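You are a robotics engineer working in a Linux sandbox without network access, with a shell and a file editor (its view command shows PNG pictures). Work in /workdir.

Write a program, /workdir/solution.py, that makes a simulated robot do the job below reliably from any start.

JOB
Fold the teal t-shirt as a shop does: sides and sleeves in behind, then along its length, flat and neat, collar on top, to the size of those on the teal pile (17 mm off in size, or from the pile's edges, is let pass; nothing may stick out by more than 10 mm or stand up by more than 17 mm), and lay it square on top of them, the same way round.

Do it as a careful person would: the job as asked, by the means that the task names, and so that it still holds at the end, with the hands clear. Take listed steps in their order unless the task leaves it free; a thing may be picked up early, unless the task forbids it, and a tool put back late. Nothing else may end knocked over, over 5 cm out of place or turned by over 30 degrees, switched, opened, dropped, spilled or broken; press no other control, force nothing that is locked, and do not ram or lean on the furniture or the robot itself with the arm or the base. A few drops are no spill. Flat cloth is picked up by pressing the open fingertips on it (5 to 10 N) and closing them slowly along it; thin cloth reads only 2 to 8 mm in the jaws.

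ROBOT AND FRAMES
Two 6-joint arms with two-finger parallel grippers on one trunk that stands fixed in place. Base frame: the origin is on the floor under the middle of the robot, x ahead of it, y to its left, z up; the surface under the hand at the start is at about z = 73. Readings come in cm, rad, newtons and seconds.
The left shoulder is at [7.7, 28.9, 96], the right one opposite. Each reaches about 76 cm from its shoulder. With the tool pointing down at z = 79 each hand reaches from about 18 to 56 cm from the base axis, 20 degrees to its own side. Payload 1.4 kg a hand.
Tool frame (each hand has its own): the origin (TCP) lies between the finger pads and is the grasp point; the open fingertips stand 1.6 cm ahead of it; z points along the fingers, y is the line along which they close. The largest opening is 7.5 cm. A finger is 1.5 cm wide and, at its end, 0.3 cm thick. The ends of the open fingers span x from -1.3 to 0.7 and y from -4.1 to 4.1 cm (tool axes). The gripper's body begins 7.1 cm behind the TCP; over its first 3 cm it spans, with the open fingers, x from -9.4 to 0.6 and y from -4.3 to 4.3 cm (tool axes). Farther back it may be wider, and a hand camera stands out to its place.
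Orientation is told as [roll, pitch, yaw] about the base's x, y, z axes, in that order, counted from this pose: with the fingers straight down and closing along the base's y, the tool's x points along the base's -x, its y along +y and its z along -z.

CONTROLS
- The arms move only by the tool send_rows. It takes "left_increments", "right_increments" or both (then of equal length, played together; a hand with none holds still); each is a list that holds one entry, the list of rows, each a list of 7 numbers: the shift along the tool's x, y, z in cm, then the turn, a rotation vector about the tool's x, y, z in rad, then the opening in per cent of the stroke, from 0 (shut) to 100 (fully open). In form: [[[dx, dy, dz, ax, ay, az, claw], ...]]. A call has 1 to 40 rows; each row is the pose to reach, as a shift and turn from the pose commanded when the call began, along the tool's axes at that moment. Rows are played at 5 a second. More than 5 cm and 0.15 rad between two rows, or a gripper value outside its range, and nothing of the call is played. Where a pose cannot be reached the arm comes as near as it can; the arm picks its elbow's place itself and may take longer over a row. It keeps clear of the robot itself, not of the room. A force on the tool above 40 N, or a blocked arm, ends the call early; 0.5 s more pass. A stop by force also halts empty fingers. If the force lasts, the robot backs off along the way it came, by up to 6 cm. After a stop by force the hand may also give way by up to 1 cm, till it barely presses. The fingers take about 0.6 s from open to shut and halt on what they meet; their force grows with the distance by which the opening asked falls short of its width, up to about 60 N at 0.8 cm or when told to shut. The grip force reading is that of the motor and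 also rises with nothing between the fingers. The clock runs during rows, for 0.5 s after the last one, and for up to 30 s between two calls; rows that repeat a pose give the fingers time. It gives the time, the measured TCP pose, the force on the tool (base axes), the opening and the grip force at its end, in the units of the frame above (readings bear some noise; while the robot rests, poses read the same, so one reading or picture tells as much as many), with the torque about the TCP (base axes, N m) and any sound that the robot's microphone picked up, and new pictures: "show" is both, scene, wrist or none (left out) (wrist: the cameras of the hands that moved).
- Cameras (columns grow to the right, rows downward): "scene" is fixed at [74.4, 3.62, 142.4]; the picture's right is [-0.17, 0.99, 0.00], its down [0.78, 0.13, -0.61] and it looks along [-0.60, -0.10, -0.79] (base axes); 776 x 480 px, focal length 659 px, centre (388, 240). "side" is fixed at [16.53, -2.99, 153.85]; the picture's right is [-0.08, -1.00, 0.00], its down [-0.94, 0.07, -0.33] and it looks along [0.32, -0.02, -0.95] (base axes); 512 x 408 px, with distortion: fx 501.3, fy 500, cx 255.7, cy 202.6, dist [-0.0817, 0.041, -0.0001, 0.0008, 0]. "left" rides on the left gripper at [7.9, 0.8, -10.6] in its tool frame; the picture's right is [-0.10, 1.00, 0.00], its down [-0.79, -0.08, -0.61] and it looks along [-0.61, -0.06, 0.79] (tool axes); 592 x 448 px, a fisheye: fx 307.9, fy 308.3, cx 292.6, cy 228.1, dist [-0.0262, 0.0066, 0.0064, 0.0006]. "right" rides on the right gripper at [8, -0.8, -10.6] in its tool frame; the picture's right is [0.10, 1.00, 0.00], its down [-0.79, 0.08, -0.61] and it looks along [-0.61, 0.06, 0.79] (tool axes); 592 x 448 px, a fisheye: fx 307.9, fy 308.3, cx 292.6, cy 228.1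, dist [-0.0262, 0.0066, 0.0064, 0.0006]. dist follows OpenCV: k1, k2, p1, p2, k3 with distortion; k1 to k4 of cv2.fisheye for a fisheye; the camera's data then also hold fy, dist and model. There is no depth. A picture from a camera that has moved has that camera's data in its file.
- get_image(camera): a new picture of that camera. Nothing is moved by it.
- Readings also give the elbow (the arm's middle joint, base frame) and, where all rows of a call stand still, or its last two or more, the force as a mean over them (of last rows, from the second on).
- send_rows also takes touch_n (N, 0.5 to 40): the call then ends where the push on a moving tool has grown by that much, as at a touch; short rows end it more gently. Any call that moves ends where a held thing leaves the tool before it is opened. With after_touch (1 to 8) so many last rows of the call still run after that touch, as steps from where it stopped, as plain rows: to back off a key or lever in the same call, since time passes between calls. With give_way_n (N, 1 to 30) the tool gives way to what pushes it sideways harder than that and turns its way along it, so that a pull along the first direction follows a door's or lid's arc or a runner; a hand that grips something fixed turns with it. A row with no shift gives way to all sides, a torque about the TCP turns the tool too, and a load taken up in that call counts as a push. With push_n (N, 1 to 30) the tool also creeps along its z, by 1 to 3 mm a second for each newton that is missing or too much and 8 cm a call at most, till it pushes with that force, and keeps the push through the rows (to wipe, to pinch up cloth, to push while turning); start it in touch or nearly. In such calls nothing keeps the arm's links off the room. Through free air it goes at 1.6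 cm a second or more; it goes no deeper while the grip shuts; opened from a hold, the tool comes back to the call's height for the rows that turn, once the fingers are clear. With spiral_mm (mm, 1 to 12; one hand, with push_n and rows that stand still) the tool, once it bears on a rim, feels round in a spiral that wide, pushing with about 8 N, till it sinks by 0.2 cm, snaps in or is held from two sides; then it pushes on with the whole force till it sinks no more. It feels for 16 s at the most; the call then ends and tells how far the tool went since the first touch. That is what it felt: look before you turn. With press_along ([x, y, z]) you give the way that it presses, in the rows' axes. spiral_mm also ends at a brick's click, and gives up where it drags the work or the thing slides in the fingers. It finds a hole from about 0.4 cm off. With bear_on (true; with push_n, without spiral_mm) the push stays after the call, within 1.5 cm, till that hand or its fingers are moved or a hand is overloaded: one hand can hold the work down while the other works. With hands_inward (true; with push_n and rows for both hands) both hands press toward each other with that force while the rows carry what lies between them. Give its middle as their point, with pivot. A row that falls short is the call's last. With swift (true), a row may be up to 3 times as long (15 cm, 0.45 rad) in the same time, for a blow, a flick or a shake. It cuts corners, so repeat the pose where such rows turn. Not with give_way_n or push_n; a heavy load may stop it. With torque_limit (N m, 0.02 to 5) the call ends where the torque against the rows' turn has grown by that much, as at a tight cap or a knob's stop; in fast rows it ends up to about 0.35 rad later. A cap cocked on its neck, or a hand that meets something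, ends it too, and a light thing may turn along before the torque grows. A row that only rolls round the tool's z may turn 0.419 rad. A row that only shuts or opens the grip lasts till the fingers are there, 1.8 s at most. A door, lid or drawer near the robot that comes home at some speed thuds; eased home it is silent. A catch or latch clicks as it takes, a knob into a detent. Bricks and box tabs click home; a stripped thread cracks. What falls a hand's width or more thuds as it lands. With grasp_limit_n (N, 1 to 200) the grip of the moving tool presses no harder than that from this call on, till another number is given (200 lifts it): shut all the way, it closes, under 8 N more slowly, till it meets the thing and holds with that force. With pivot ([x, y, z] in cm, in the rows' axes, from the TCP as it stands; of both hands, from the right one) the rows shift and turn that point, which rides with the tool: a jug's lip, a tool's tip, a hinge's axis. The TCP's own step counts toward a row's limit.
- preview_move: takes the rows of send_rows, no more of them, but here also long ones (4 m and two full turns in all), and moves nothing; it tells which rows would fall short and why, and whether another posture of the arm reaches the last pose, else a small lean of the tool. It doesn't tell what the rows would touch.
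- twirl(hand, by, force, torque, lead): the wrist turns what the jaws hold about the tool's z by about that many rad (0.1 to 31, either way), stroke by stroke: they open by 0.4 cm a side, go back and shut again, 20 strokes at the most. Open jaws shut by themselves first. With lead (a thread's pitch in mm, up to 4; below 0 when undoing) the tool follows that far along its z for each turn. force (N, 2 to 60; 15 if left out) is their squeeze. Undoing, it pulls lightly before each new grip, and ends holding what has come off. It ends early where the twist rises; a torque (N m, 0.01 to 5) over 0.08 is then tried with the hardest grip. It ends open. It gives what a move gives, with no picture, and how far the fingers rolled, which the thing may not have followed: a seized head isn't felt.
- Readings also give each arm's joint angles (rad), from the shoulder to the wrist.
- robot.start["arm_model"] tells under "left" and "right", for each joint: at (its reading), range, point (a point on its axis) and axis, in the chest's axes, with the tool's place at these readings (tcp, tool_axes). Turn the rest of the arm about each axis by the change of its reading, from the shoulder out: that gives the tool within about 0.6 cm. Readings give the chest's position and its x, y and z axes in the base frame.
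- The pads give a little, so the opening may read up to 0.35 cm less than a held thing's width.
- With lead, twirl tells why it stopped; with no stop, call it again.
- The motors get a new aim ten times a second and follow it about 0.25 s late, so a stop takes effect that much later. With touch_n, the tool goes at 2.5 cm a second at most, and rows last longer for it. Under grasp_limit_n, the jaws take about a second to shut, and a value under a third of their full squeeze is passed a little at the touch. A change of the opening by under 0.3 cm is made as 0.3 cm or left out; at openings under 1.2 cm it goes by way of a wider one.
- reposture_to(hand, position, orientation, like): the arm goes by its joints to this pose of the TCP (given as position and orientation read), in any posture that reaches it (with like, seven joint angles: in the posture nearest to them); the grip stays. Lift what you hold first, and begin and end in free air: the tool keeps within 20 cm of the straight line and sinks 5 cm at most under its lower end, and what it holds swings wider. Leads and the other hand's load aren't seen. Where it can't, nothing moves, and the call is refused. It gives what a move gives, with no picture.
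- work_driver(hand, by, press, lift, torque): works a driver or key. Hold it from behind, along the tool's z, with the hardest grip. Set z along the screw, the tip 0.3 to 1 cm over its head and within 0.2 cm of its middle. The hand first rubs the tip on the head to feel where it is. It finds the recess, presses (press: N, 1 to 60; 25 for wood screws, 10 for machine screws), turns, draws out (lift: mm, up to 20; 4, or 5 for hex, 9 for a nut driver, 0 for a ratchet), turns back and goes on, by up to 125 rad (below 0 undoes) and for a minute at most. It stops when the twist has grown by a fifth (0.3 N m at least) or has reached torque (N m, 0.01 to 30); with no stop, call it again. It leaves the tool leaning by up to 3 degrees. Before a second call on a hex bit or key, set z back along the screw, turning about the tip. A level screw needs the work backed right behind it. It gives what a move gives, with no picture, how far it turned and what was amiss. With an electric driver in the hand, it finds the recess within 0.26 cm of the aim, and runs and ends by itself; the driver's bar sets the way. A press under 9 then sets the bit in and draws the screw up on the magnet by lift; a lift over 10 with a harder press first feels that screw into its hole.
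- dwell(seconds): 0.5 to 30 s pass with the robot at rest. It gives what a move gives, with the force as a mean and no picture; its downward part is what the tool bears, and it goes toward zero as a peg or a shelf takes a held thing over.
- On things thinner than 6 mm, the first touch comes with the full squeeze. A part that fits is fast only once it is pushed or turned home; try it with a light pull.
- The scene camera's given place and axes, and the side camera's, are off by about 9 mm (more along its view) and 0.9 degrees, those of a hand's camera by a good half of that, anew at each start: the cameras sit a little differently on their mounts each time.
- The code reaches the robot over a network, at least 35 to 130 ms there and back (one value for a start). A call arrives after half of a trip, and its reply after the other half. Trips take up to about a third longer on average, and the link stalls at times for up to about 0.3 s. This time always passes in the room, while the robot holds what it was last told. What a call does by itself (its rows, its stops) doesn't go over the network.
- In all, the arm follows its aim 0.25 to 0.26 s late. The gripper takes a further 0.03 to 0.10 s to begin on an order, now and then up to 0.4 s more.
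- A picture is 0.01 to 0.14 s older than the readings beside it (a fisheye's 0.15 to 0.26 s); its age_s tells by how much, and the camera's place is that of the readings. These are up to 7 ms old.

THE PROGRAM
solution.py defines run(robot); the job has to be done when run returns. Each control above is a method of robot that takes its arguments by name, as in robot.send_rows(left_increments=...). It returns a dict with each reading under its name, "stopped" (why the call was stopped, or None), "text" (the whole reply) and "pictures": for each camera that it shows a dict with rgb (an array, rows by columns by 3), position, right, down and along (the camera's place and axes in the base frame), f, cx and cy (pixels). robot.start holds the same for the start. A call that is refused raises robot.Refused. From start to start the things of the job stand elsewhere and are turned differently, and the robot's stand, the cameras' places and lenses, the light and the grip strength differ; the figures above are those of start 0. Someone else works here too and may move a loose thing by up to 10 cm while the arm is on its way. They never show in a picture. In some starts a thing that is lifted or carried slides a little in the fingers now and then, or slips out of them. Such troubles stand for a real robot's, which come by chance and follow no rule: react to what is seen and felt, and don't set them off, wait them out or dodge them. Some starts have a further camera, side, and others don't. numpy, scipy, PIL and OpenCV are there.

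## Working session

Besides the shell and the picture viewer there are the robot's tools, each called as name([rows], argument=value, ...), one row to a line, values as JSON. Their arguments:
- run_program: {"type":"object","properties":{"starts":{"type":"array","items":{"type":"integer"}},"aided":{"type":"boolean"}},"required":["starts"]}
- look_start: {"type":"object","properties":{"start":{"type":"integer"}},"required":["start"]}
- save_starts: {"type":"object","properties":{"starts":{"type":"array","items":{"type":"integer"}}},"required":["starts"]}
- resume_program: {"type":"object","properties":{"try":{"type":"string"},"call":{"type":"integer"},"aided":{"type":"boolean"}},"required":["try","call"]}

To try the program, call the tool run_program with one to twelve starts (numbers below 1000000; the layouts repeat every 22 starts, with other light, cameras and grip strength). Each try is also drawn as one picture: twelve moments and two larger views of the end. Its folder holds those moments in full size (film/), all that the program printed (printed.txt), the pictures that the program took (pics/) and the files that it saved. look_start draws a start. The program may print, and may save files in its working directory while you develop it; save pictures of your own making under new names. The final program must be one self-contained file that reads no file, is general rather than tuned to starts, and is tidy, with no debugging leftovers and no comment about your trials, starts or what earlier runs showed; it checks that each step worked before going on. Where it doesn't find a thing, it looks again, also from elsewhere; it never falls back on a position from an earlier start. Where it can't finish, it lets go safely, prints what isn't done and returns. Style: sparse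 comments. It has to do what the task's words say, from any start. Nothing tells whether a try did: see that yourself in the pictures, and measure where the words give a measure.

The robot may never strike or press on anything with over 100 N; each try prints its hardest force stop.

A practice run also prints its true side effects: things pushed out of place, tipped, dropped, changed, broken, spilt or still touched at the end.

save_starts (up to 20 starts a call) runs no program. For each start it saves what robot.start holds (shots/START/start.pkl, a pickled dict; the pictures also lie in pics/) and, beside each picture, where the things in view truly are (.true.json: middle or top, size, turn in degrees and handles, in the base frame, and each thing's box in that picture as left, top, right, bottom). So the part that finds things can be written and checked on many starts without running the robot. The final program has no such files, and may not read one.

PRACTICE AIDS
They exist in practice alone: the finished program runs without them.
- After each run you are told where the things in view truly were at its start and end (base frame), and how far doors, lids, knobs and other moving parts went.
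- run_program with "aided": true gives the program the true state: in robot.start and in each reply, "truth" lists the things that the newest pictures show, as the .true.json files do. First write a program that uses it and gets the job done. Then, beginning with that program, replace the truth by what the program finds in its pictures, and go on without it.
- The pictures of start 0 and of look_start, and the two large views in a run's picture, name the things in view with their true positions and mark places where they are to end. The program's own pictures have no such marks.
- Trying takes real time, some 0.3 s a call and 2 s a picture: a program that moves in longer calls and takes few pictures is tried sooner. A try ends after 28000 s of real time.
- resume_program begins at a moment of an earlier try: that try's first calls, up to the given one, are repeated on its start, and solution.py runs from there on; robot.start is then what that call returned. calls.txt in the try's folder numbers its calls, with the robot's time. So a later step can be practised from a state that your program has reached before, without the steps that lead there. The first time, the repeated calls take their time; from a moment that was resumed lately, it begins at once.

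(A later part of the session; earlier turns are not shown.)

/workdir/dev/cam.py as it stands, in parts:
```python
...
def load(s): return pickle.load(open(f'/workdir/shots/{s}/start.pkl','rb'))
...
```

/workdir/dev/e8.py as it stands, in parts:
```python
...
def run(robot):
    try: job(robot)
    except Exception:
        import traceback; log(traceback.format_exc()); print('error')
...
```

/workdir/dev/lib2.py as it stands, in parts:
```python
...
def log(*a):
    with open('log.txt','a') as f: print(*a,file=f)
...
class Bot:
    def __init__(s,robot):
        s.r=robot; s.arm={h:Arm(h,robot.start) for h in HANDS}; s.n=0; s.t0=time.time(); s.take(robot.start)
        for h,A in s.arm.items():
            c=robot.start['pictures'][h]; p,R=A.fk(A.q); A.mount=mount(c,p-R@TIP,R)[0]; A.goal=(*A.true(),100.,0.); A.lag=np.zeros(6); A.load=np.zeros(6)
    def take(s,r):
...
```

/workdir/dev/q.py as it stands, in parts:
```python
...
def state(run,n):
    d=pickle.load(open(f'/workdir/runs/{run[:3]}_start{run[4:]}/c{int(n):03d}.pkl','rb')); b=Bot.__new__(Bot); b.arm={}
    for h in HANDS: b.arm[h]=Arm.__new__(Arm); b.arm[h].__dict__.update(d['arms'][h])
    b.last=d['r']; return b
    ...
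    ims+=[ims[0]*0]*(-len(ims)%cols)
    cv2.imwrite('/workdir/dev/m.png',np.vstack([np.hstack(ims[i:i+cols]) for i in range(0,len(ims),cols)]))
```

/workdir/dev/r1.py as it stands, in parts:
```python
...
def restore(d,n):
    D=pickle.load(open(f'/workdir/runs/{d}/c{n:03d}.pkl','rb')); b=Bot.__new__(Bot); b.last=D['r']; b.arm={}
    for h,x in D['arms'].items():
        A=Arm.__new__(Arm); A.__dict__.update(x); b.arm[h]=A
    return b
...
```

run_program(starts=[92,100,88,32,25,43,45,52,63,81,83,73], aided=true)

```text
start 92: the program ran to its end; ended at 149 s after 41 calls; force stops 0; side effects: none; picture: runs/010_start92/film.png
truly, at the start (base frame, cm): teal t-shirt middle [43.4, 9.3, 73.2], its own corners (two of the hem, then the upper outer ends) [[17.3, -2.2, 73.2], [24.2, 30.3, 73.2], [59.8, 31.6, 73.3], [49.4, -17.8, 73.3]], the middle of its top edge [63.2, 5.1, 73.2], 100% lying open; folded teal t-shirt middle [40.1, 60.3, 76.1], turned -72.0 degrees; folded teal t-shirt middle [41.4, 60.3, 74.0], turned -75.0 degrees
truly, at the end (base frame, cm): teal t-shirt middle [39.4, 59.6, 78.9], its own corners (two of the hem, then the upper outer ends) [[45.4, 65.9, 77.3], [50.8, 55.0, 77.4], [41.3, 58.6, 78.7], [44.7, 58.7, 78.7]], the middle of its top edge [49.4, 60.1, 77.3], 27% lying open; folded teal t-shirt middle [40.1, 60.3, 76.1], turned -72.0 degrees; folded teal t-shirt middle [41.4, 60.3, 74.0], turned -75.0 degrees

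start 100: the program ran to its end; ended at 139 s after 35 calls; force stops 0; side effects: none; picture: runs/010_start100/film.png
truly, at the start (base frame, cm): teal t-shirt middle [53.3, 9.3, 73.2], its own corners (two of the hem, then the upper outer ends) [[29.0, -5.6, 73.2], [31.5, 27.6, 73.2], [66.7, 33.6, 73.3], [62.9, -16.8, 73.3]], the middle of its top edge [73.5, 7.7, 73.2], 100% lying open; folded teal t-shirt middle [50.8, 46.6, 76.1], turned -71.0 degrees; folded teal t-shirt middle [52.1, 46.5, 74.0], turned -73.0 degrees
truly, at the end (base frame, cm): teal t-shirt middle [51.3, 43.4, 78.9], its own corners (two of the hem, then the upper outer ends) [[57.5, 52.9, 77.3], [57.0, 42.1, 78.7], [56.7, 47.8, 77.7], [53.8, 44.1, 78.5]], the middle of its top edge [61.5, 42.7, 77.7], 26% lying open; folded teal t-shirt middle [50.8, 46.6, 76.1], turned -71.0 degrees; folded teal t-shirt middle [52.1, 46.5, 74.0], turned -73.0 degrees

start 88: the program ran to its end; ended at 144 s after 35 calls; force stops 0; side effects: none; picture: runs/010_start88/film.png
truly, at the start (base frame, cm): teal t-shirt middle [48.6, -5.9, 73.2], its own corners (two of the hem, then the upper outer ends) [[23.1, -18.7, 73.2], [28.3, 14.2, 73.2], [63.9, 17.2, 73.3], [56.0, -32.6, 73.3]], the middle of its top edge [68.6, -9.1, 73.2], 100% lying open; folded teal t-shirt middle [43.7, 36.8, 76.1], turned -108.0 degrees; folded teal t-shirt middle [44.3, 35.9, 74.0], turned -111.0 degrees
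truly, at the end (base frame, cm): teal t-shirt middle [46.1, 36.5, 78.9], its own corners (two of the hem, then the upper outer ends) [[53.9, 39.8, 77.3], [48.1, 24.8, 75.9], [50.4, 31.8, 78.4], [56.9, 41.3, 73.1]], the middle of its top edge [50.2, 29.0, 77.7], 29% lying open; folded teal t-shirt middle [43.7, 36.8, 76.1], turned -108.0 degrees; folded teal t-shirt middle [44.3, 35.9, 74.0], turned -111.0 degrees

start 32: the program ran to its end; ended at 162 s after 41 calls; force stops 0; side effects: none; picture: runs/010_start32/film.png
truly, at the start (base frame, cm): teal t-shirt middle [42.4, 9.3, 73.2], its own corners (two of the hem, then the upper outer ends) [[16.7, -3.1, 73.2], [22.5, 29.7, 73.2], [58.1, 32.2, 73.3], [49.4, -17.5, 73.3]], the middle of its top edge [62.4, 5.8, 73.2], 100% lying open; folded teal t-shirt middle [40.6, 59.8, 76.1], turned -88.0 degrees; folded teal t-shirt middle [41.7, 59.1, 74.0], turned -91.0 degrees
truly, at the end (base frame, cm): teal t-shirt middle [40.6, 59.1, 79.1], its own corners (two of the hem, then the upper outer ends) [[49.3, 65.0, 77.4], [48.8, 56.1, 78.0], [44.7, 63.2, 80.1], [44.0, 54.0, 79.3]], the middle of its top edge [51.0, 58.6, 79.2], 25% lying open; folded teal t-shirt middle [40.6, 59.8, 76.1], turned -88.0 degrees; folded teal t-shirt middle [41.7, 59.1, 74.0], turned -91.0 degrees

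start 25: the program ran to its end; ended at 151 s after 41 calls; force stops 0; side effects: none; picture: runs/010_start25/film.png
truly, at the start (base frame, cm): teal t-shirt middle [46.7, -8.5, 73.2], its own corners (two of the hem, then the upper outer ends) [[31.1, -32.4, 73.2], [19.0, -1.4, 73.2], [48.2, 19.2, 73.3], [66.5, -27.8, 73.3]], the middle of its top edge [65.6, -1.1, 73.2], 100% lying open; folded teal t-shirt middle [32.0, 32.0, 76.1], turned -82.0 degrees; folded teal t-shirt middle [33.3, 31.8, 74.0], turned -85.0 degrees
truly, at the end (base frame, cm): teal t-shirt middle [33.4, 30.7, 78.9], its own corners (two of the hem, then the upper outer ends) [[32.1, 24.6, 81.6], [36.9, 32.7, 77.3], [38.1, 34.6, 80.0], [40.8, 28.6, 77.4]], the middle of its top edge [42.2, 32.9, 77.3], 25% lying open; folded teal t-shirt middle [32.0, 32.0, 76.1], turned -82.0 degrees; folded teal t-shirt middle [33.3, 31.8, 74.0], turned -85.0 degrees

start 43: the program ran to its end; ended at 133 s after 35 calls; force stops 0; side effects: none; picture: runs/010_start43/film.png
truly, at the start (base frame, cm): teal t-shirt middle [51.2, -4.0, 73.2], its own corners (two of the hem, then the upper outer ends) [[29.2, -22.1, 73.2], [27.0, 11.2, 73.2], [61.0, 22.0, 73.3], [64.3, -28.4, 73.3]], the middle of its top edge [71.4, -2.7, 73.2], 100% lying open; folded teal t-shirt middle [45.2, 46.9, 76.1], turned -111.0 degrees; folded teal t-shirt middle [45.8, 46.2, 74.0], turned -113.0 degrees
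truly, at the end (base frame, cm): teal t-shirt middle [43.5, 46.5, 79.0], its own corners (two of the hem, then the upper outer ends) [[53.4, 46.4, 77.3], [50.6, 40.0, 79.1], [46.5, 48.4, 79.3], [46.6, 43.0, 78.9]], the middle of its top edge [53.7, 41.8, 80.9], 25% lying open; folded teal t-shirt middle [45.2, 46.9, 76.1], turned -111.0 degrees; folded teal t-shirt middle [45.8, 46.2, 74.0], turned -113.0 degrees

start 45: the program ran to its end; ended at 120 s after 35 calls; force stops 0; side effects: none; picture: runs/010_start45/film.png
truly, at the start (base frame, cm): teal t-shirt middle [52.8, -10.3, 73.2], its own corners (two of the hem, then the upper outer ends) [[25.7, -19.2, 73.2], [35.7, 12.6, 73.2], [71.3, 10.3, 73.3], [56.1, -37.8, 73.3]], the middle of its top edge [72.1, -16.4, 73.2], 100% lying open; folded teal t-shirt middle [47.7, 38.8, 76.1], turned -85.0 degrees; folded teal t-shirt middle [49.0, 38.4, 74.0], turned -88.0 degrees
truly, at the end (base frame, cm): teal t-shirt middle [47.3, 36.6, 79.0], its own corners (two of the hem, then the upper outer ends) [[36.9, 31.9, 78.4], [52.4, 29.2, 76.3], [59.7, 36.9, 80.1], [51.9, 33.1, 78.6]], the middle of its top edge [57.3, 34.9, 78.0], 27% lying open; folded teal t-shirt middle [47.7, 38.8, 76.1], turned -85.0 degrees; folded teal t-shirt middle [49.0, 38.4, 74.0], turned -88.0 degrees

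start 52: the program ran to its end; ended at 137 s after 38 calls; force stops 0; side effects: none; picture: runs/010_start52/film.png
truly, at the start (base frame, cm): teal t-shirt middle [47.6, -15.5, 73.2], its own corners (two of the hem, then the upper outer ends) [[24.6, -32.3, 73.2], [24.3, 1.0, 73.2], [58.9, 9.8, 73.3], [59.3, -40.6, 73.3]], the middle of its top edge [67.9, -15.4, 73.2], 100% lying open; folded teal t-shirt middle [38.9, 30.3, 76.1], turned -83.0 degrees; folded teal t-shirt middle [40.2, 30.1, 74.0], turned -85.0 degrees
truly, at the end (base frame, cm): teal t-shirt middle [36.0, 30.5, 78.8], its own corners (two of the hem, then the upper outer ends) [[41.6, 36.7, 77.3], [43.2, 27.5, 78.9], [38.6, 32.4, 78.3], [39.8, 27.6, 79.3]], the middle of its top edge [47.5, 30.7, 78.0], 28% lying open; folded teal t-shirt middle [38.9, 30.3, 76.1], turned -83.0 degrees; folded teal t-shirt middle [40.2, 30.1, 74.0], turned -85.0 degrees

start 63: the program ran to its end; ended at 122 s after 35 calls; force stops 0; side effects: none; picture: runs/010_start63/film.png
truly, at the start (base frame, cm): teal t-shirt middle [43.3, -3.4, 73.2], its own corners (two of the hem, then the upper outer ends) [[17.4, -15.3, 73.2], [23.7, 17.3, 73.2], [59.4, 19.2, 73.3], [49.8, -30.4, 73.3]], the middle of its top edge [63.2, -7.3, 73.2], 100% lying open; folded teal t-shirt middle [34.0, 49.2, 76.1], turned -59.0 degrees; folded teal t-shirt middle [35.2, 48.7, 74.0], turned -62.0 degrees
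truly, at the end (base frame, cm): teal t-shirt middle [33.1, 49.4, 78.9], its own corners (two of the hem, then the upper outer ends) [[38.6, 58.0, 77.4], [41.3, 45.3, 77.6], [33.6, 51.9, 79.5], [36.9, 46.3, 78.6]], the middle of its top edge [44.7, 52.0, 79.6], 27% lying open; folded teal t-shirt middle [34.0, 49.2, 76.1], turned -59.0 degrees; folded teal t-shirt middle [35.2, 48.7, 74.0], turned -62.0 degrees

start 81: the program ran to its end; ended at 81 s after 28 calls; force stops 0; side effects: child tee is still touched; picture: runs/010_start81/film.png
truly, at the start (base frame, cm): teal t-shirt middle [43.4, -6.4, 73.2], its own corners (two of the hem, then the upper outer ends) [[19.3, -21.6, 73.2], [21.3, 11.6, 73.2], [56.5, 18.0, 73.3], [53.3, -32.3, 73.3]], the middle of its top edge [63.7, -7.7, 73.2], 100% lying open
truly, at the end (base frame, cm): teal t-shirt middle [41.6, -17.0, 79.6], its own corners (two of the hem, then the upper outer ends) [[36.9, -20.8, 98.8], [39.3, -26.6, 82.5], [45.1, -16.4, 74.5], [44.6, -10.1, 74.8]], the middle of its top edge [55.2, -12.6, 73.2], 27% lying open; folded teal t-shirt middle [49.0, 42.5, 76.1], turned -81.0 degrees; folded teal t-shirt middle [50.4, 42.5, 74.0], turned -84.0 degrees
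error

start 83: the program ran to its end; ended at 115 s after 35 calls; force stops 0; side effects: none; picture: runs/010_start83/film.png
truly, at the start (base frame, cm): teal t-shirt middle [46.2, 11.1, 73.2], its own corners (two of the hem, then the upper outer ends) [[26.1, -9.1, 73.2], [20.6, 23.7, 73.2], [53.4, 37.9, 73.3], [61.7, -11.9, 73.3]], the middle of its top edge [66.2, 14.4, 73.2], 100% lying open; folded teal t-shirt middle [41.5, 55.5, 76.1], turned -111.0 degrees; folded teal t-shirt middle [42.1, 54.8, 74.0], turned -114.0 degrees
truly, at the end (base frame, cm): teal t-shirt middle [39.2, 54.7, 78.8], its own corners (two of the hem, then the upper outer ends) [[51.1, 58.9, 77.3], [46.4, 46.2, 77.5], [42.8, 54.9, 79.0], [38.9, 50.3, 79.0]], the middle of its top edge [49.9, 50.1, 77.3], 27% lying open; folded teal t-shirt middle [41.5, 55.5, 76.1], turned -111.0 degrees; folded teal t-shirt middle [42.1, 54.8, 74.0], turned -114.0 degrees

start 73: the program ran to its end; ended at 110 s after 35 calls; force stops 0; side effects: none; picture: runs/010_start73/film.png
truly, at the start (base frame, cm): teal t-shirt middle [55.1, 2.7, 73.2], its own corners (two of the hem, then the upper outer ends) [[32.5, -14.7, 73.2], [31.4, 18.6, 73.2], [65.8, 28.3, 73.3], [67.4, -22.1, 73.3]], the middle of its top edge [75.4, 3.4, 73.2], 100% lying open; folded teal t-shirt middle [48.6, 40.3, 76.1], turned -72.0 degrees; folded teal t-shirt middle [49.9, 40.2, 74.0], turned -75.0 degrees
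truly, at the end (base frame, cm): teal t-shirt middle [47.1, 40.6, 78.8], its own corners (two of the hem, then the upper outer ends) [[56.0, 50.0, 77.1], [55.8, 37.4, 77.3], [48.8, 42.1, 80.0], [50.3, 39.7, 78.2]], the middle of its top edge [59.2, 42.3, 79.2], 27% lying open; folded teal t-shirt middle [48.6, 40.3, 76.1], turned -72.0 degrees; folded teal t-shirt middle [49.9, 40.2, 74.0], turned -75.0 degrees
```

```bash
cd /workdir; cat > dev/p.py <<'E'
import sys,pickle,cv2,numpy as np,glob,re
# p.py cols width prefix starts tag[:nth] cams [crop x0,y0,x1,y1]
cols,w=int(sys.argv[1]),int(sys.argv[2]); pre=sys.argv[3]; ims=[]
starts=sys.argv[4].split(',') if sys.argv[4]!='all' else sorted((d.split('start')[1] for d in glob.glob(f'/workdir/runs/{pre}_start*')),key=int)
for st in starts:
    d=f'/workdir/runs/{pre}_start{st}'; calls=re.findall(r'^#(\d+) (\S+)',open(d+'/log.txt').read(),re.M)
    for spec in sys.argv[5].split(','):
        tag,_,nth=spec.partition(':'); ns=[int(tag)] if tag.isdigit() else [int(n) for n,t in calls if t==tag and glob.glob(d+f'/c{int(n):03d}.pkl')]
        try: n=ns[int(nth or -1)]
        except IndexError: continue
        r=pickle.load(open(d+f'/c{n:03d}.pkl','rb'))
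        for c in sys.argv[6].split(','):
            c={'l':'left','r':'right','s':'scene','d':'side'}[c]
            if c not in r['r']['pictures']: continue
            i=r['r']['pictures'][c]['rgb'][...,::-1].copy(); i=np.clip(i*(160/np.percentile(i,90)),0,255).astype(np.uint8)
            if len(sys.argv)>7: x0,y0,x1,y1=map(int,sys.argv[7].split(',')); i=i[y0:y1,x0:x1]
            i=cv2.resize(i,(w,int(w*i.shape[0]/i.shape[1])),interpolation=cv2.INTER_AREA if w<i.shape[1] else cv2.INTER_CUBIC)
            cv2.putText(i,f"{st} #{n} {r['tag']} {c}",(4,14),0,0.45,(0,255,255),1); ims.append(i)
h=max(i.shape[0] for i in ims); out=np.zeros((h*((len(ims)+cols-1)//cols),w*cols,3),np.uint8)
for k,i in enumerate(ims): out[k//cols*h:k//cols*h+i.shape[0],k%cols*w:k%cols*w+w]=i
cv2.imwrite('/workdir/dev/m.png',out)
E
for d in runs/010_*; do echo $d $(tail -30 $d/log.txt | grep -o 'real=[0-9]*' | tail -1); awk '/^frame/{print "  " substr($0,7)} /^#/{t=$2} /^    [lr] /{if(t=="lift")printf " w%s",$(NF-2)} /FAILED/{printf " FAILED"}  /^moved/{printf " %s",$0}' $d/log.txt | sed 's/corners//; s/, /,/g' | tail -n +2| cut -c1-190; echo; done
```

```text
runs/010_start100 real=2060
  flat [26.64  1.35] -2.4  [[0.1,-16.1,0.2],[0.1,16.1,0.2],[34.7,25.3,0.2],[34.5,-25.2,0.2]] top 73.7
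 w0.37 w0.34 moved [-0.1  2.6] [0.3 2.1]  half [26.41  3.  ] -1.1  [[0.4,-16.5,0.2],[0.9,2.7,1.8],[35.0,-2.3,2.3],[34.7,-25.3,0.2]] top 75.8
 w0.4 w0.31 moved [-0.  -2.8] [0.3 3.5]  strip [26.1  -0.85] -0.1  [[0.5,-6.0,2.1],[1.5,6.0,1.8],[35.0,-0.6,1.5],[33.5,2.1,2.8]] top 76.9
 w0.5 w0.31 w0.59

runs/010_start25 real=2103
  flat [25.4 -0.3] -0.4  [[0.2,-16.3,0.2],[1.2,16.3,0.2],[34.1,25.0,0.2],[35.0,-25.4,0.2]] top 73.9
  flat [25.31 -0.98] 1.3  [[0.8,-16.6,0.2],[1.6,16.6,0.2],[34.3,25.1,0.1],[35.0,-25.3,0.2]] top 73.9
  flat [25.7  -0.41] 0.3  [[0.9,-16.6,0.2],[1.4,16.6,0.2],[34.4,25.1,0.2],[34.8,-25.3,0.2]] top 74.0
 w0.41 w0.3 moved [0.  1.8] [0.4 1.6]  half [25.61  0.83] 1.0  [[0.3,-16.5,0.2],[1.9,3.1,1.5],[32.3,-4.8,2.0],[35.1,-25.2,0.2]] top 76.0
 w0.37 w0.33 moved [-0.1 -1.4] [0.3 3.2]  strip [25.21  0.58] -0.9  [[1.0,-3.7,2.8],[2.3,3.7,1.5],[32.3,-3.2,1.6],[33.8,4.9,2.4]] top 76.0
 w0.18 w0.0 FAILED w1.04

runs/010_start32 real=2118
  flat [23.79 17.21] -29.4  [[0.7,-16.6,0.2],[0.6,16.6,0.2],[33.8,24.7,0.1],[34.8,-25.1,0.2]] top 74.6
  flat [24.44 10.22] -17.2  [[0.7,-16.7,0.2],[0.8,16.7,0.2],[33.2,24.5,0.1],[34.8,-25.2,0.2]] top 74.9
  flat [25.61  0.21] -1.5  [[0.6,-16.0,0.5],[0.3,16.0,0.2],[35.2,25.0,0.2],[34.5,-25.0,0.2]] top 74.1
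 w0.38 w0.45 moved [-0.2  0.7] [-0.3  1.7]  half [25.24  1.71] -2.4  [[0.4,-16.5,0.2],[1.3,2.0,1.5],[34.4,-4.7,2.3],[34.9,-25.3,0.2]] top 75.5
 w0.38 w0.45 moved [-0.5 -1.5] [1.1 2. ]  strip [24.37  0.47] -3.3  [[1.0,-2.7,2.1],[1.6,2.7,1.5],[34.1,-2.8,1.7],[35.0,5.4,2.4]] top 75.9
 w0.35 w0.35 w0.48

runs/010_start43 real=2050
  flat [26.3 -0.8] 0.1  [[0.2,-16.0,0.2],[0.3,16.0,0.2],[34.3,25.0,0.1],[34.7,-25.4,0.2]] top 73.9
 w0.36 w0.34 moved [-0.2  0.9] [0.2 0.4]  half [25.82 -0.83] 1.8  [[0.2,-16.6,0.2],[0.8,4.7,1.8],[33.9,-4.4,2.1],[34.9,-25.4,0.2]] top 75.4
 w0.34 w0.34 moved [-0.  -0.9] [1.1 2.7]  strip [25.7 -0.5] -0.3  [[1.0,-4.4,2.4],[0.8,4.4,1.8],[33.9,-2.8,1.8],[34.7,3.2,2.8]] top 76.0
 w0.39 w0.42 w0.86

runs/010_start45 real=1813
  flat [26.2  -0.25] -0.7  [[0.0,-16.2,0.2],[0.5,16.2,0.2],[34.5,25.2,0.2],[34.6,-25.3,0.2]] top 73.8
 w0.0 w0.31 FAILED moved [-0.2  0.8] [-0.3  1.2]  half [25.81  0.88] -1.0  [[0.2,-16.6,0.2],[0.9,12.7,0.2],[32.2,23.7,0.8],[35.0,-25.5,0.2]] top 75.3
 w0.39 w0.36 moved [-0.4 -1.9] [0.5 2.8]  strip [25.65  4.21] -8.2  [[1.6,-9.5,2.9],[-0.1,9.5,0.2],[31.2,23.5,0.8],[33.7,2.1,3.3]] top 76.9
 w0.45 w0.0 FAILED w0.9

runs/010_start52 real=2068
  flat [24.19 -0.21] -3.7  [[0.3,-16.1,0.2],[1.0,16.1,0.2],[34.1,25.0,0.1],[35.1,-25.5,0.2]] top 73.8
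  flat [25.51 -1.62] 1.2  [[0.6,-16.6,0.2],[0.9,16.6,0.3],[34.6,25.2,0.2],[34.7,-25.2,0.2]] top 73.7
 w0.26 w0.29 moved [0.1 2.3] [0.6 1.9]  half [25.56 -0.55] 3.0  [[0.2,-16.6,0.2],[1.2,6.3,2.0],[33.2,-1.7,2.4],[34.7,-25.3,0.2]] top 76.1
 w0.46 w0.41 moved [-0.6 -0.8] [-0.2  2.7]  strip [24.72 -0.68] 1.6  [[0.6,-5.8,2.9],[1.3,5.8,2.1],[32.9,-0.9,1.7],[34.0,3.7,2.3]] top 76.2
 w0.35 w0.29 w0.7

runs/010_start63 real=2020
  flat [25.7   0.11] -0.8  [[0.5,-16.6,0.2],[0.6,16.6,0.2],[34.5,25.2,0.2],[34.8,-25.2,0.2]] top 73.8
 w0.36 w0.52 moved [-0.2  1.9] [0.  1.9]  half [25.4   1.25] 0.3  [[0.5,-16.5,0.2],[0.8,6.8,2.0],[31.9,-4.9,2.6],[34.6,-25.3,0.2]] top 76.4
 w0.44 w0.21 moved [-0.2 -2.2] [0.7 2.9]  strip [25.37  4.08] -6.5  [[1.4,-7.2,2.2],[0.8,7.2,1.0],[32.2,-4.1,2.0],[33.9,1.4,1.9]] top 76.3
 w0.23 w0.49 w0.83

runs/010_start73 real=1830
  flat [27.71  0.05] 1.1  [[-0.0,-16.7,0.2],[0.0,16.7,0.2],[34.7,25.2,0.3],[34.7,-25.1,0.2]] top 73.7
 w0.34 w0.22 moved [-0.3  2.1] [0.  1.8]  half [27.17 -0.49] 5.0  [[0.8,-16.3,0.2],[0.7,7.8,2.0],[33.3,-2.1,2.4],[33.9,-25.1,0.1]] top 76.0
 w0.44 w0.32 moved [ 0.1 -1.8] [1.1 3.9]  strip [27.3   1.66] -0.3  [[1.1,-6.5,1.8],[0.7,6.5,2.0],[34.0,-2.6,1.1],[34.1,-0.3,3.6]] top 76.6
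 w0.52 w0.46 w0.72

runs/010_start81 real=1201
  flat [25.92 -2.86] 1.5  [[0.6,-16.7,0.2],[0.3,16.7,0.2],[34.9,25.3,0.2],[34.1,-25.0,0.2]] top 73.8
  flat [26.1  -0.35] 0.2  [[0.1,-15.9,0.2],[0.4,15.9,0.2],[34.5,25.1,0.2],[34.7,-25.3,0.2]] top 73.8
 w0.39 w0.45 moved [-0.1  1.3] [0.2 1. ]  half [25.82 -0.07] 1.8  [[0.3,-16.6,0.2],[0.6,7.6,2.4],[33.0,-2.5,2.9],[34.6,-25.2,0.2]] top 76.4
 w0.39 w0.31 moved [-0.3 -1.4] [0.9 2.6]  strip [25.5  0. ] -0.3  [[1.0,-5.2,2.3],[0.5,5.2,1.8],[32.6,-1.3,1.4],[34.1,1.3,3.2]] top 76.5
 w0.72 w1.01

runs/010_start83 real=1932
  flat [26.    0.65] -0.7  [[0.3,-16.0,0.2],[0.1,16.0,0.2],[34.7,25.3,0.2],[34.4,-25.2,0.2]] top 73.8
 w0.32 w0.46 moved [0.3 2.3] [1.6 0.6]  half [26.23  0.99] 2.0  [[0.6,-16.4,0.2],[1.0,5.6,3.4],[34.6,-1.8,2.3],[34.3,-25.2,0.1]] top 76.5
 w0.39 w0.39 moved [-0.2 -1.1] [0.1 4.2]  strip [25.8   0.49] 0.8  [[0.4,-6.1,1.3],[1.3,6.1,3.5],[34.7,-1.4,1.5],[32.9,4.3,2.5]] top 76.5
 w0.62 w0.35 w0.85

runs/010_start88 real=2070
  flat [25.9  -0.55] 0.3  [[0.1,-16.0,0.2],[0.3,16.0,0.2],[34.4,25.3,0.2],[34.7,-25.2,0.2]] top 73.8
 w0.38 w0.38 moved [-0.2  2.2] [0.1 2.1]  half [25.44  0.19] 2.5  [[0.3,-16.5,0.2],[1.2,7.7,2.6],[35.1,-0.2,1.8],[34.4,-25.2,0.2]] top 76.1
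 w0.41 w0.32 moved [-0.3 -2.2] [0.  4.3]  strip [25.   -0.25] -0.1  [[0.8,-7.8,2.4],[1.9,7.8,2.7],[35.4,-0.2,0.9],[34.9,2.2,3.7]] top 77.1
 w0.58 w0.41 w0.45

runs/010_start92 real=2064
  flat [24.25 -1.67] 4.7  [[1.3,-16.3,0.2],[0.3,16.3,0.2],[35.1,25.4,0.2],[34.1,-25.1,0.2]] top 74.3
  flat [25.41  0.86] -0.9  [[0.9,-16.6,0.2],[0.5,16.6,0.2],[34.8,25.3,0.2],[34.4,-25.1,0.1]] top 73.8
  flat [25.5   0.14] 0.5  [[1.2,-16.7,0.2],[1.0,16.7,0.2],[34.5,25.2,0.2],[34.7,-25.2,0.2]] top 73.8
 w0.32 w0.38 moved [-0.3  1.5] [-0.1  2.5]  half [25.2   2.39] -0.4  [[0.4,-16.5,0.2],[1.5,7.9,0.9],[34.5,-0.2,2.2],[35.0,-25.5,0.2]] top 76.6
 w0.4 w0.35 moved [ 0.  -2.6] [0.5 4.4]  strip [25.41  4.57] -6.8  [[1.2,-6.7,2.5],[1.6,6.7,0.9],[34.8,-0.5,1.1],[34.3,0.2,3.8]] top 77.1
 w0.27 w0.9 w0.59
```

```bash
cd /workdir; python3 - <<'E'
import re,glob,subprocess
a=[]
for s in (32,43,25,100,88,92,52,63,81,83,73):
    n=[n for n,t in re.findall(r'^#(\d+) (\S+)',open(f'runs/010_start{s}/log.txt').read(),re.M) if t=='home']
    k=n[-2]; a.append(f'010_{s}:{k}:l')
subprocess.run(['python3','dev/q.py','6','9','21,76,-17,17']+a)
E
```

```text
(no output)
```

View /workdir/dev/m.png

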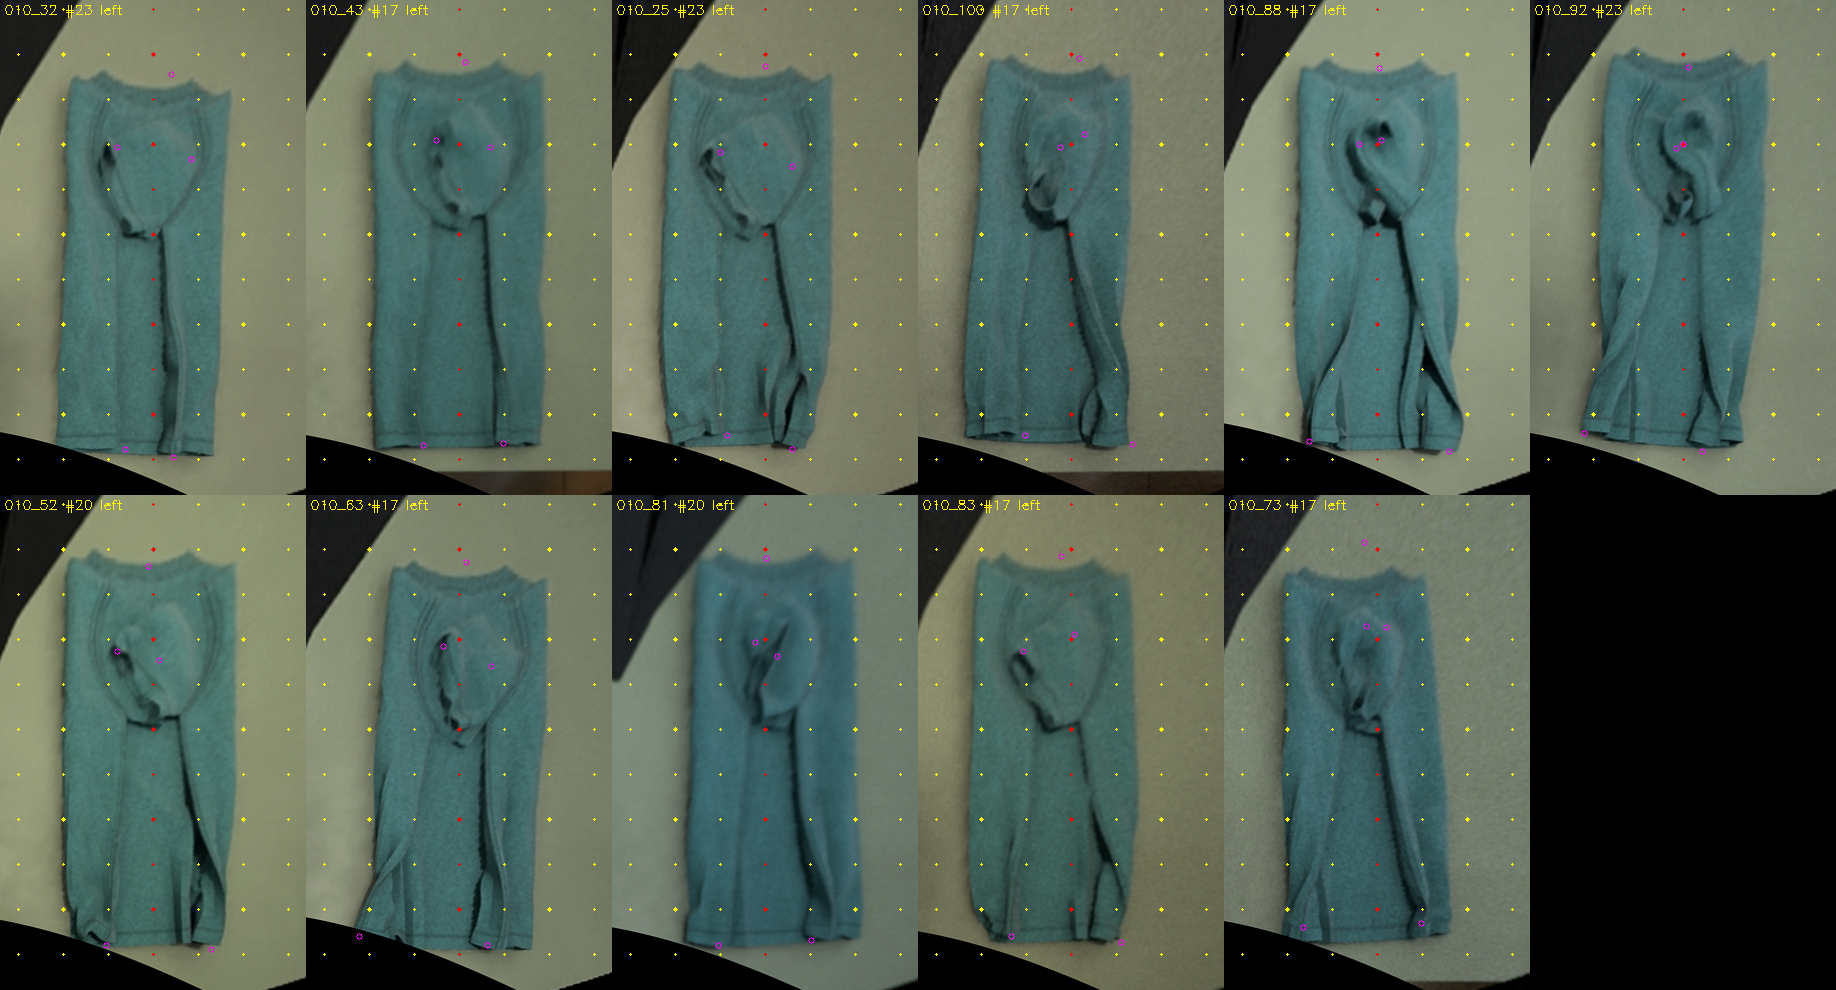

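```bash
cd /workdir; python3 dev/p.py 8 230 010 32,43,25,88 lift:0,over:0,lift:1,over:1 l,r 190,70,400,290
```

```text
(no output)
```

View /workdir/dev/m.png

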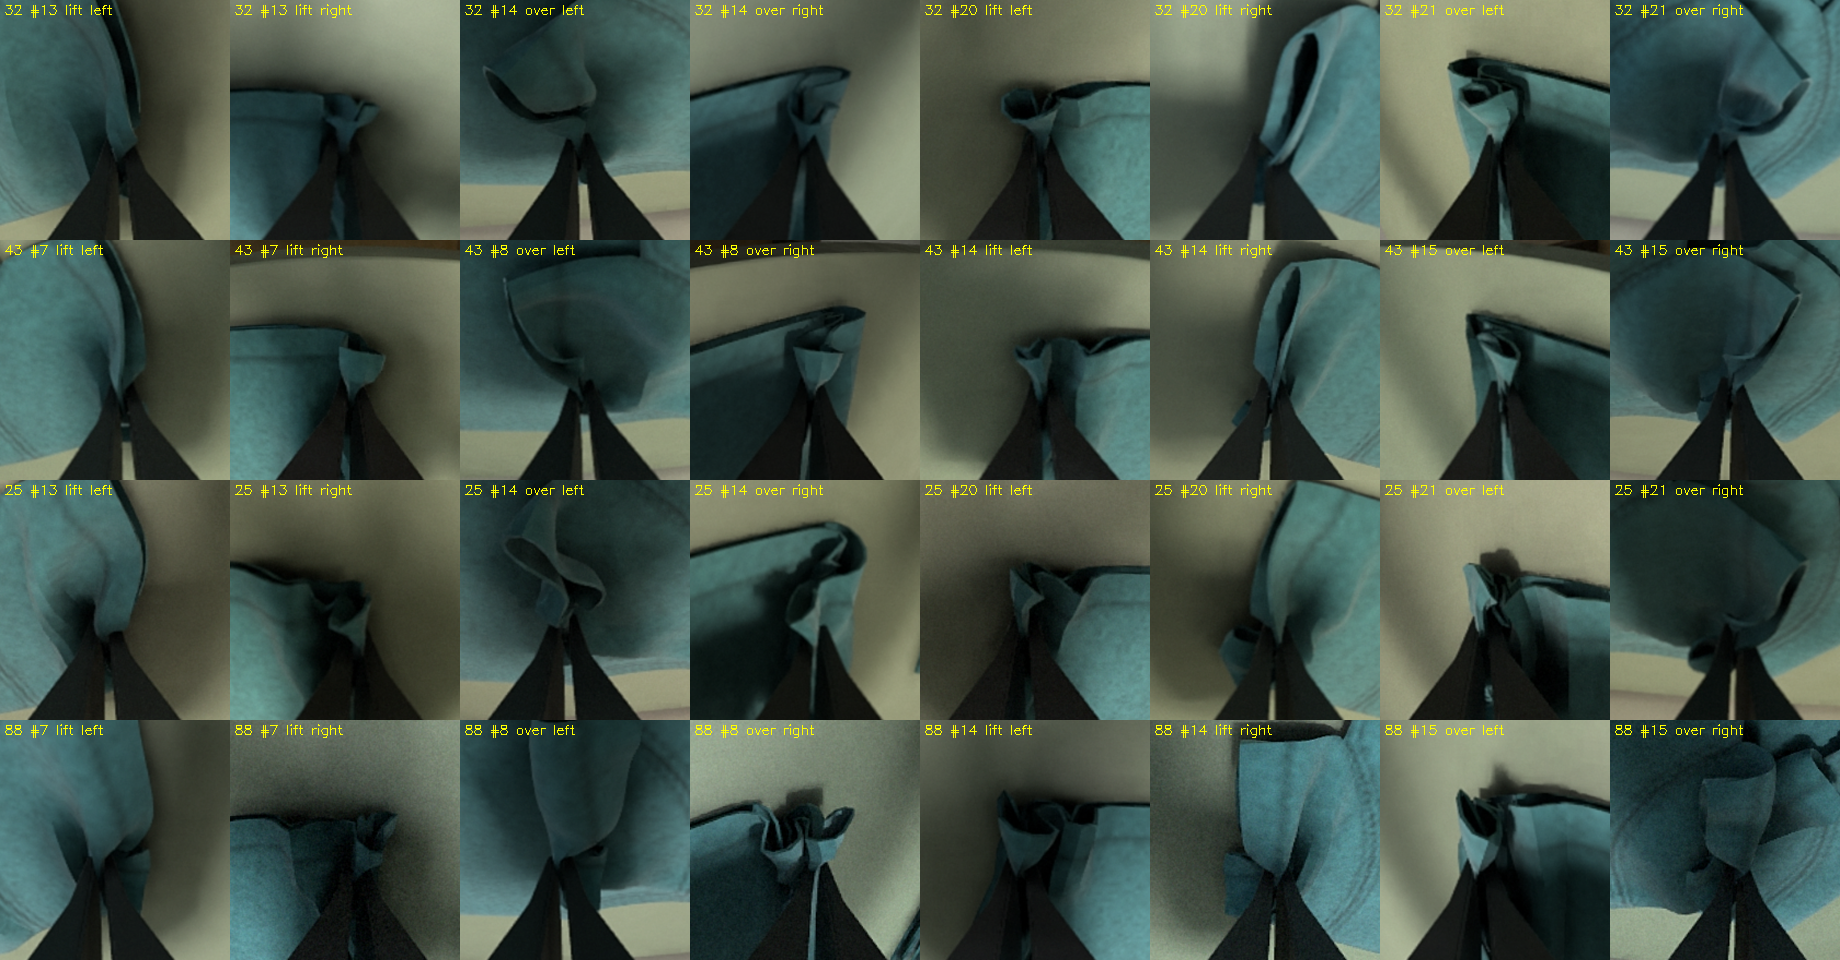

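```bash
cd /workdir; python3 dev/p.py 5 380 010 32,43,100,73,52 half,over,home,hang,look l
```

```text
(no output)
```

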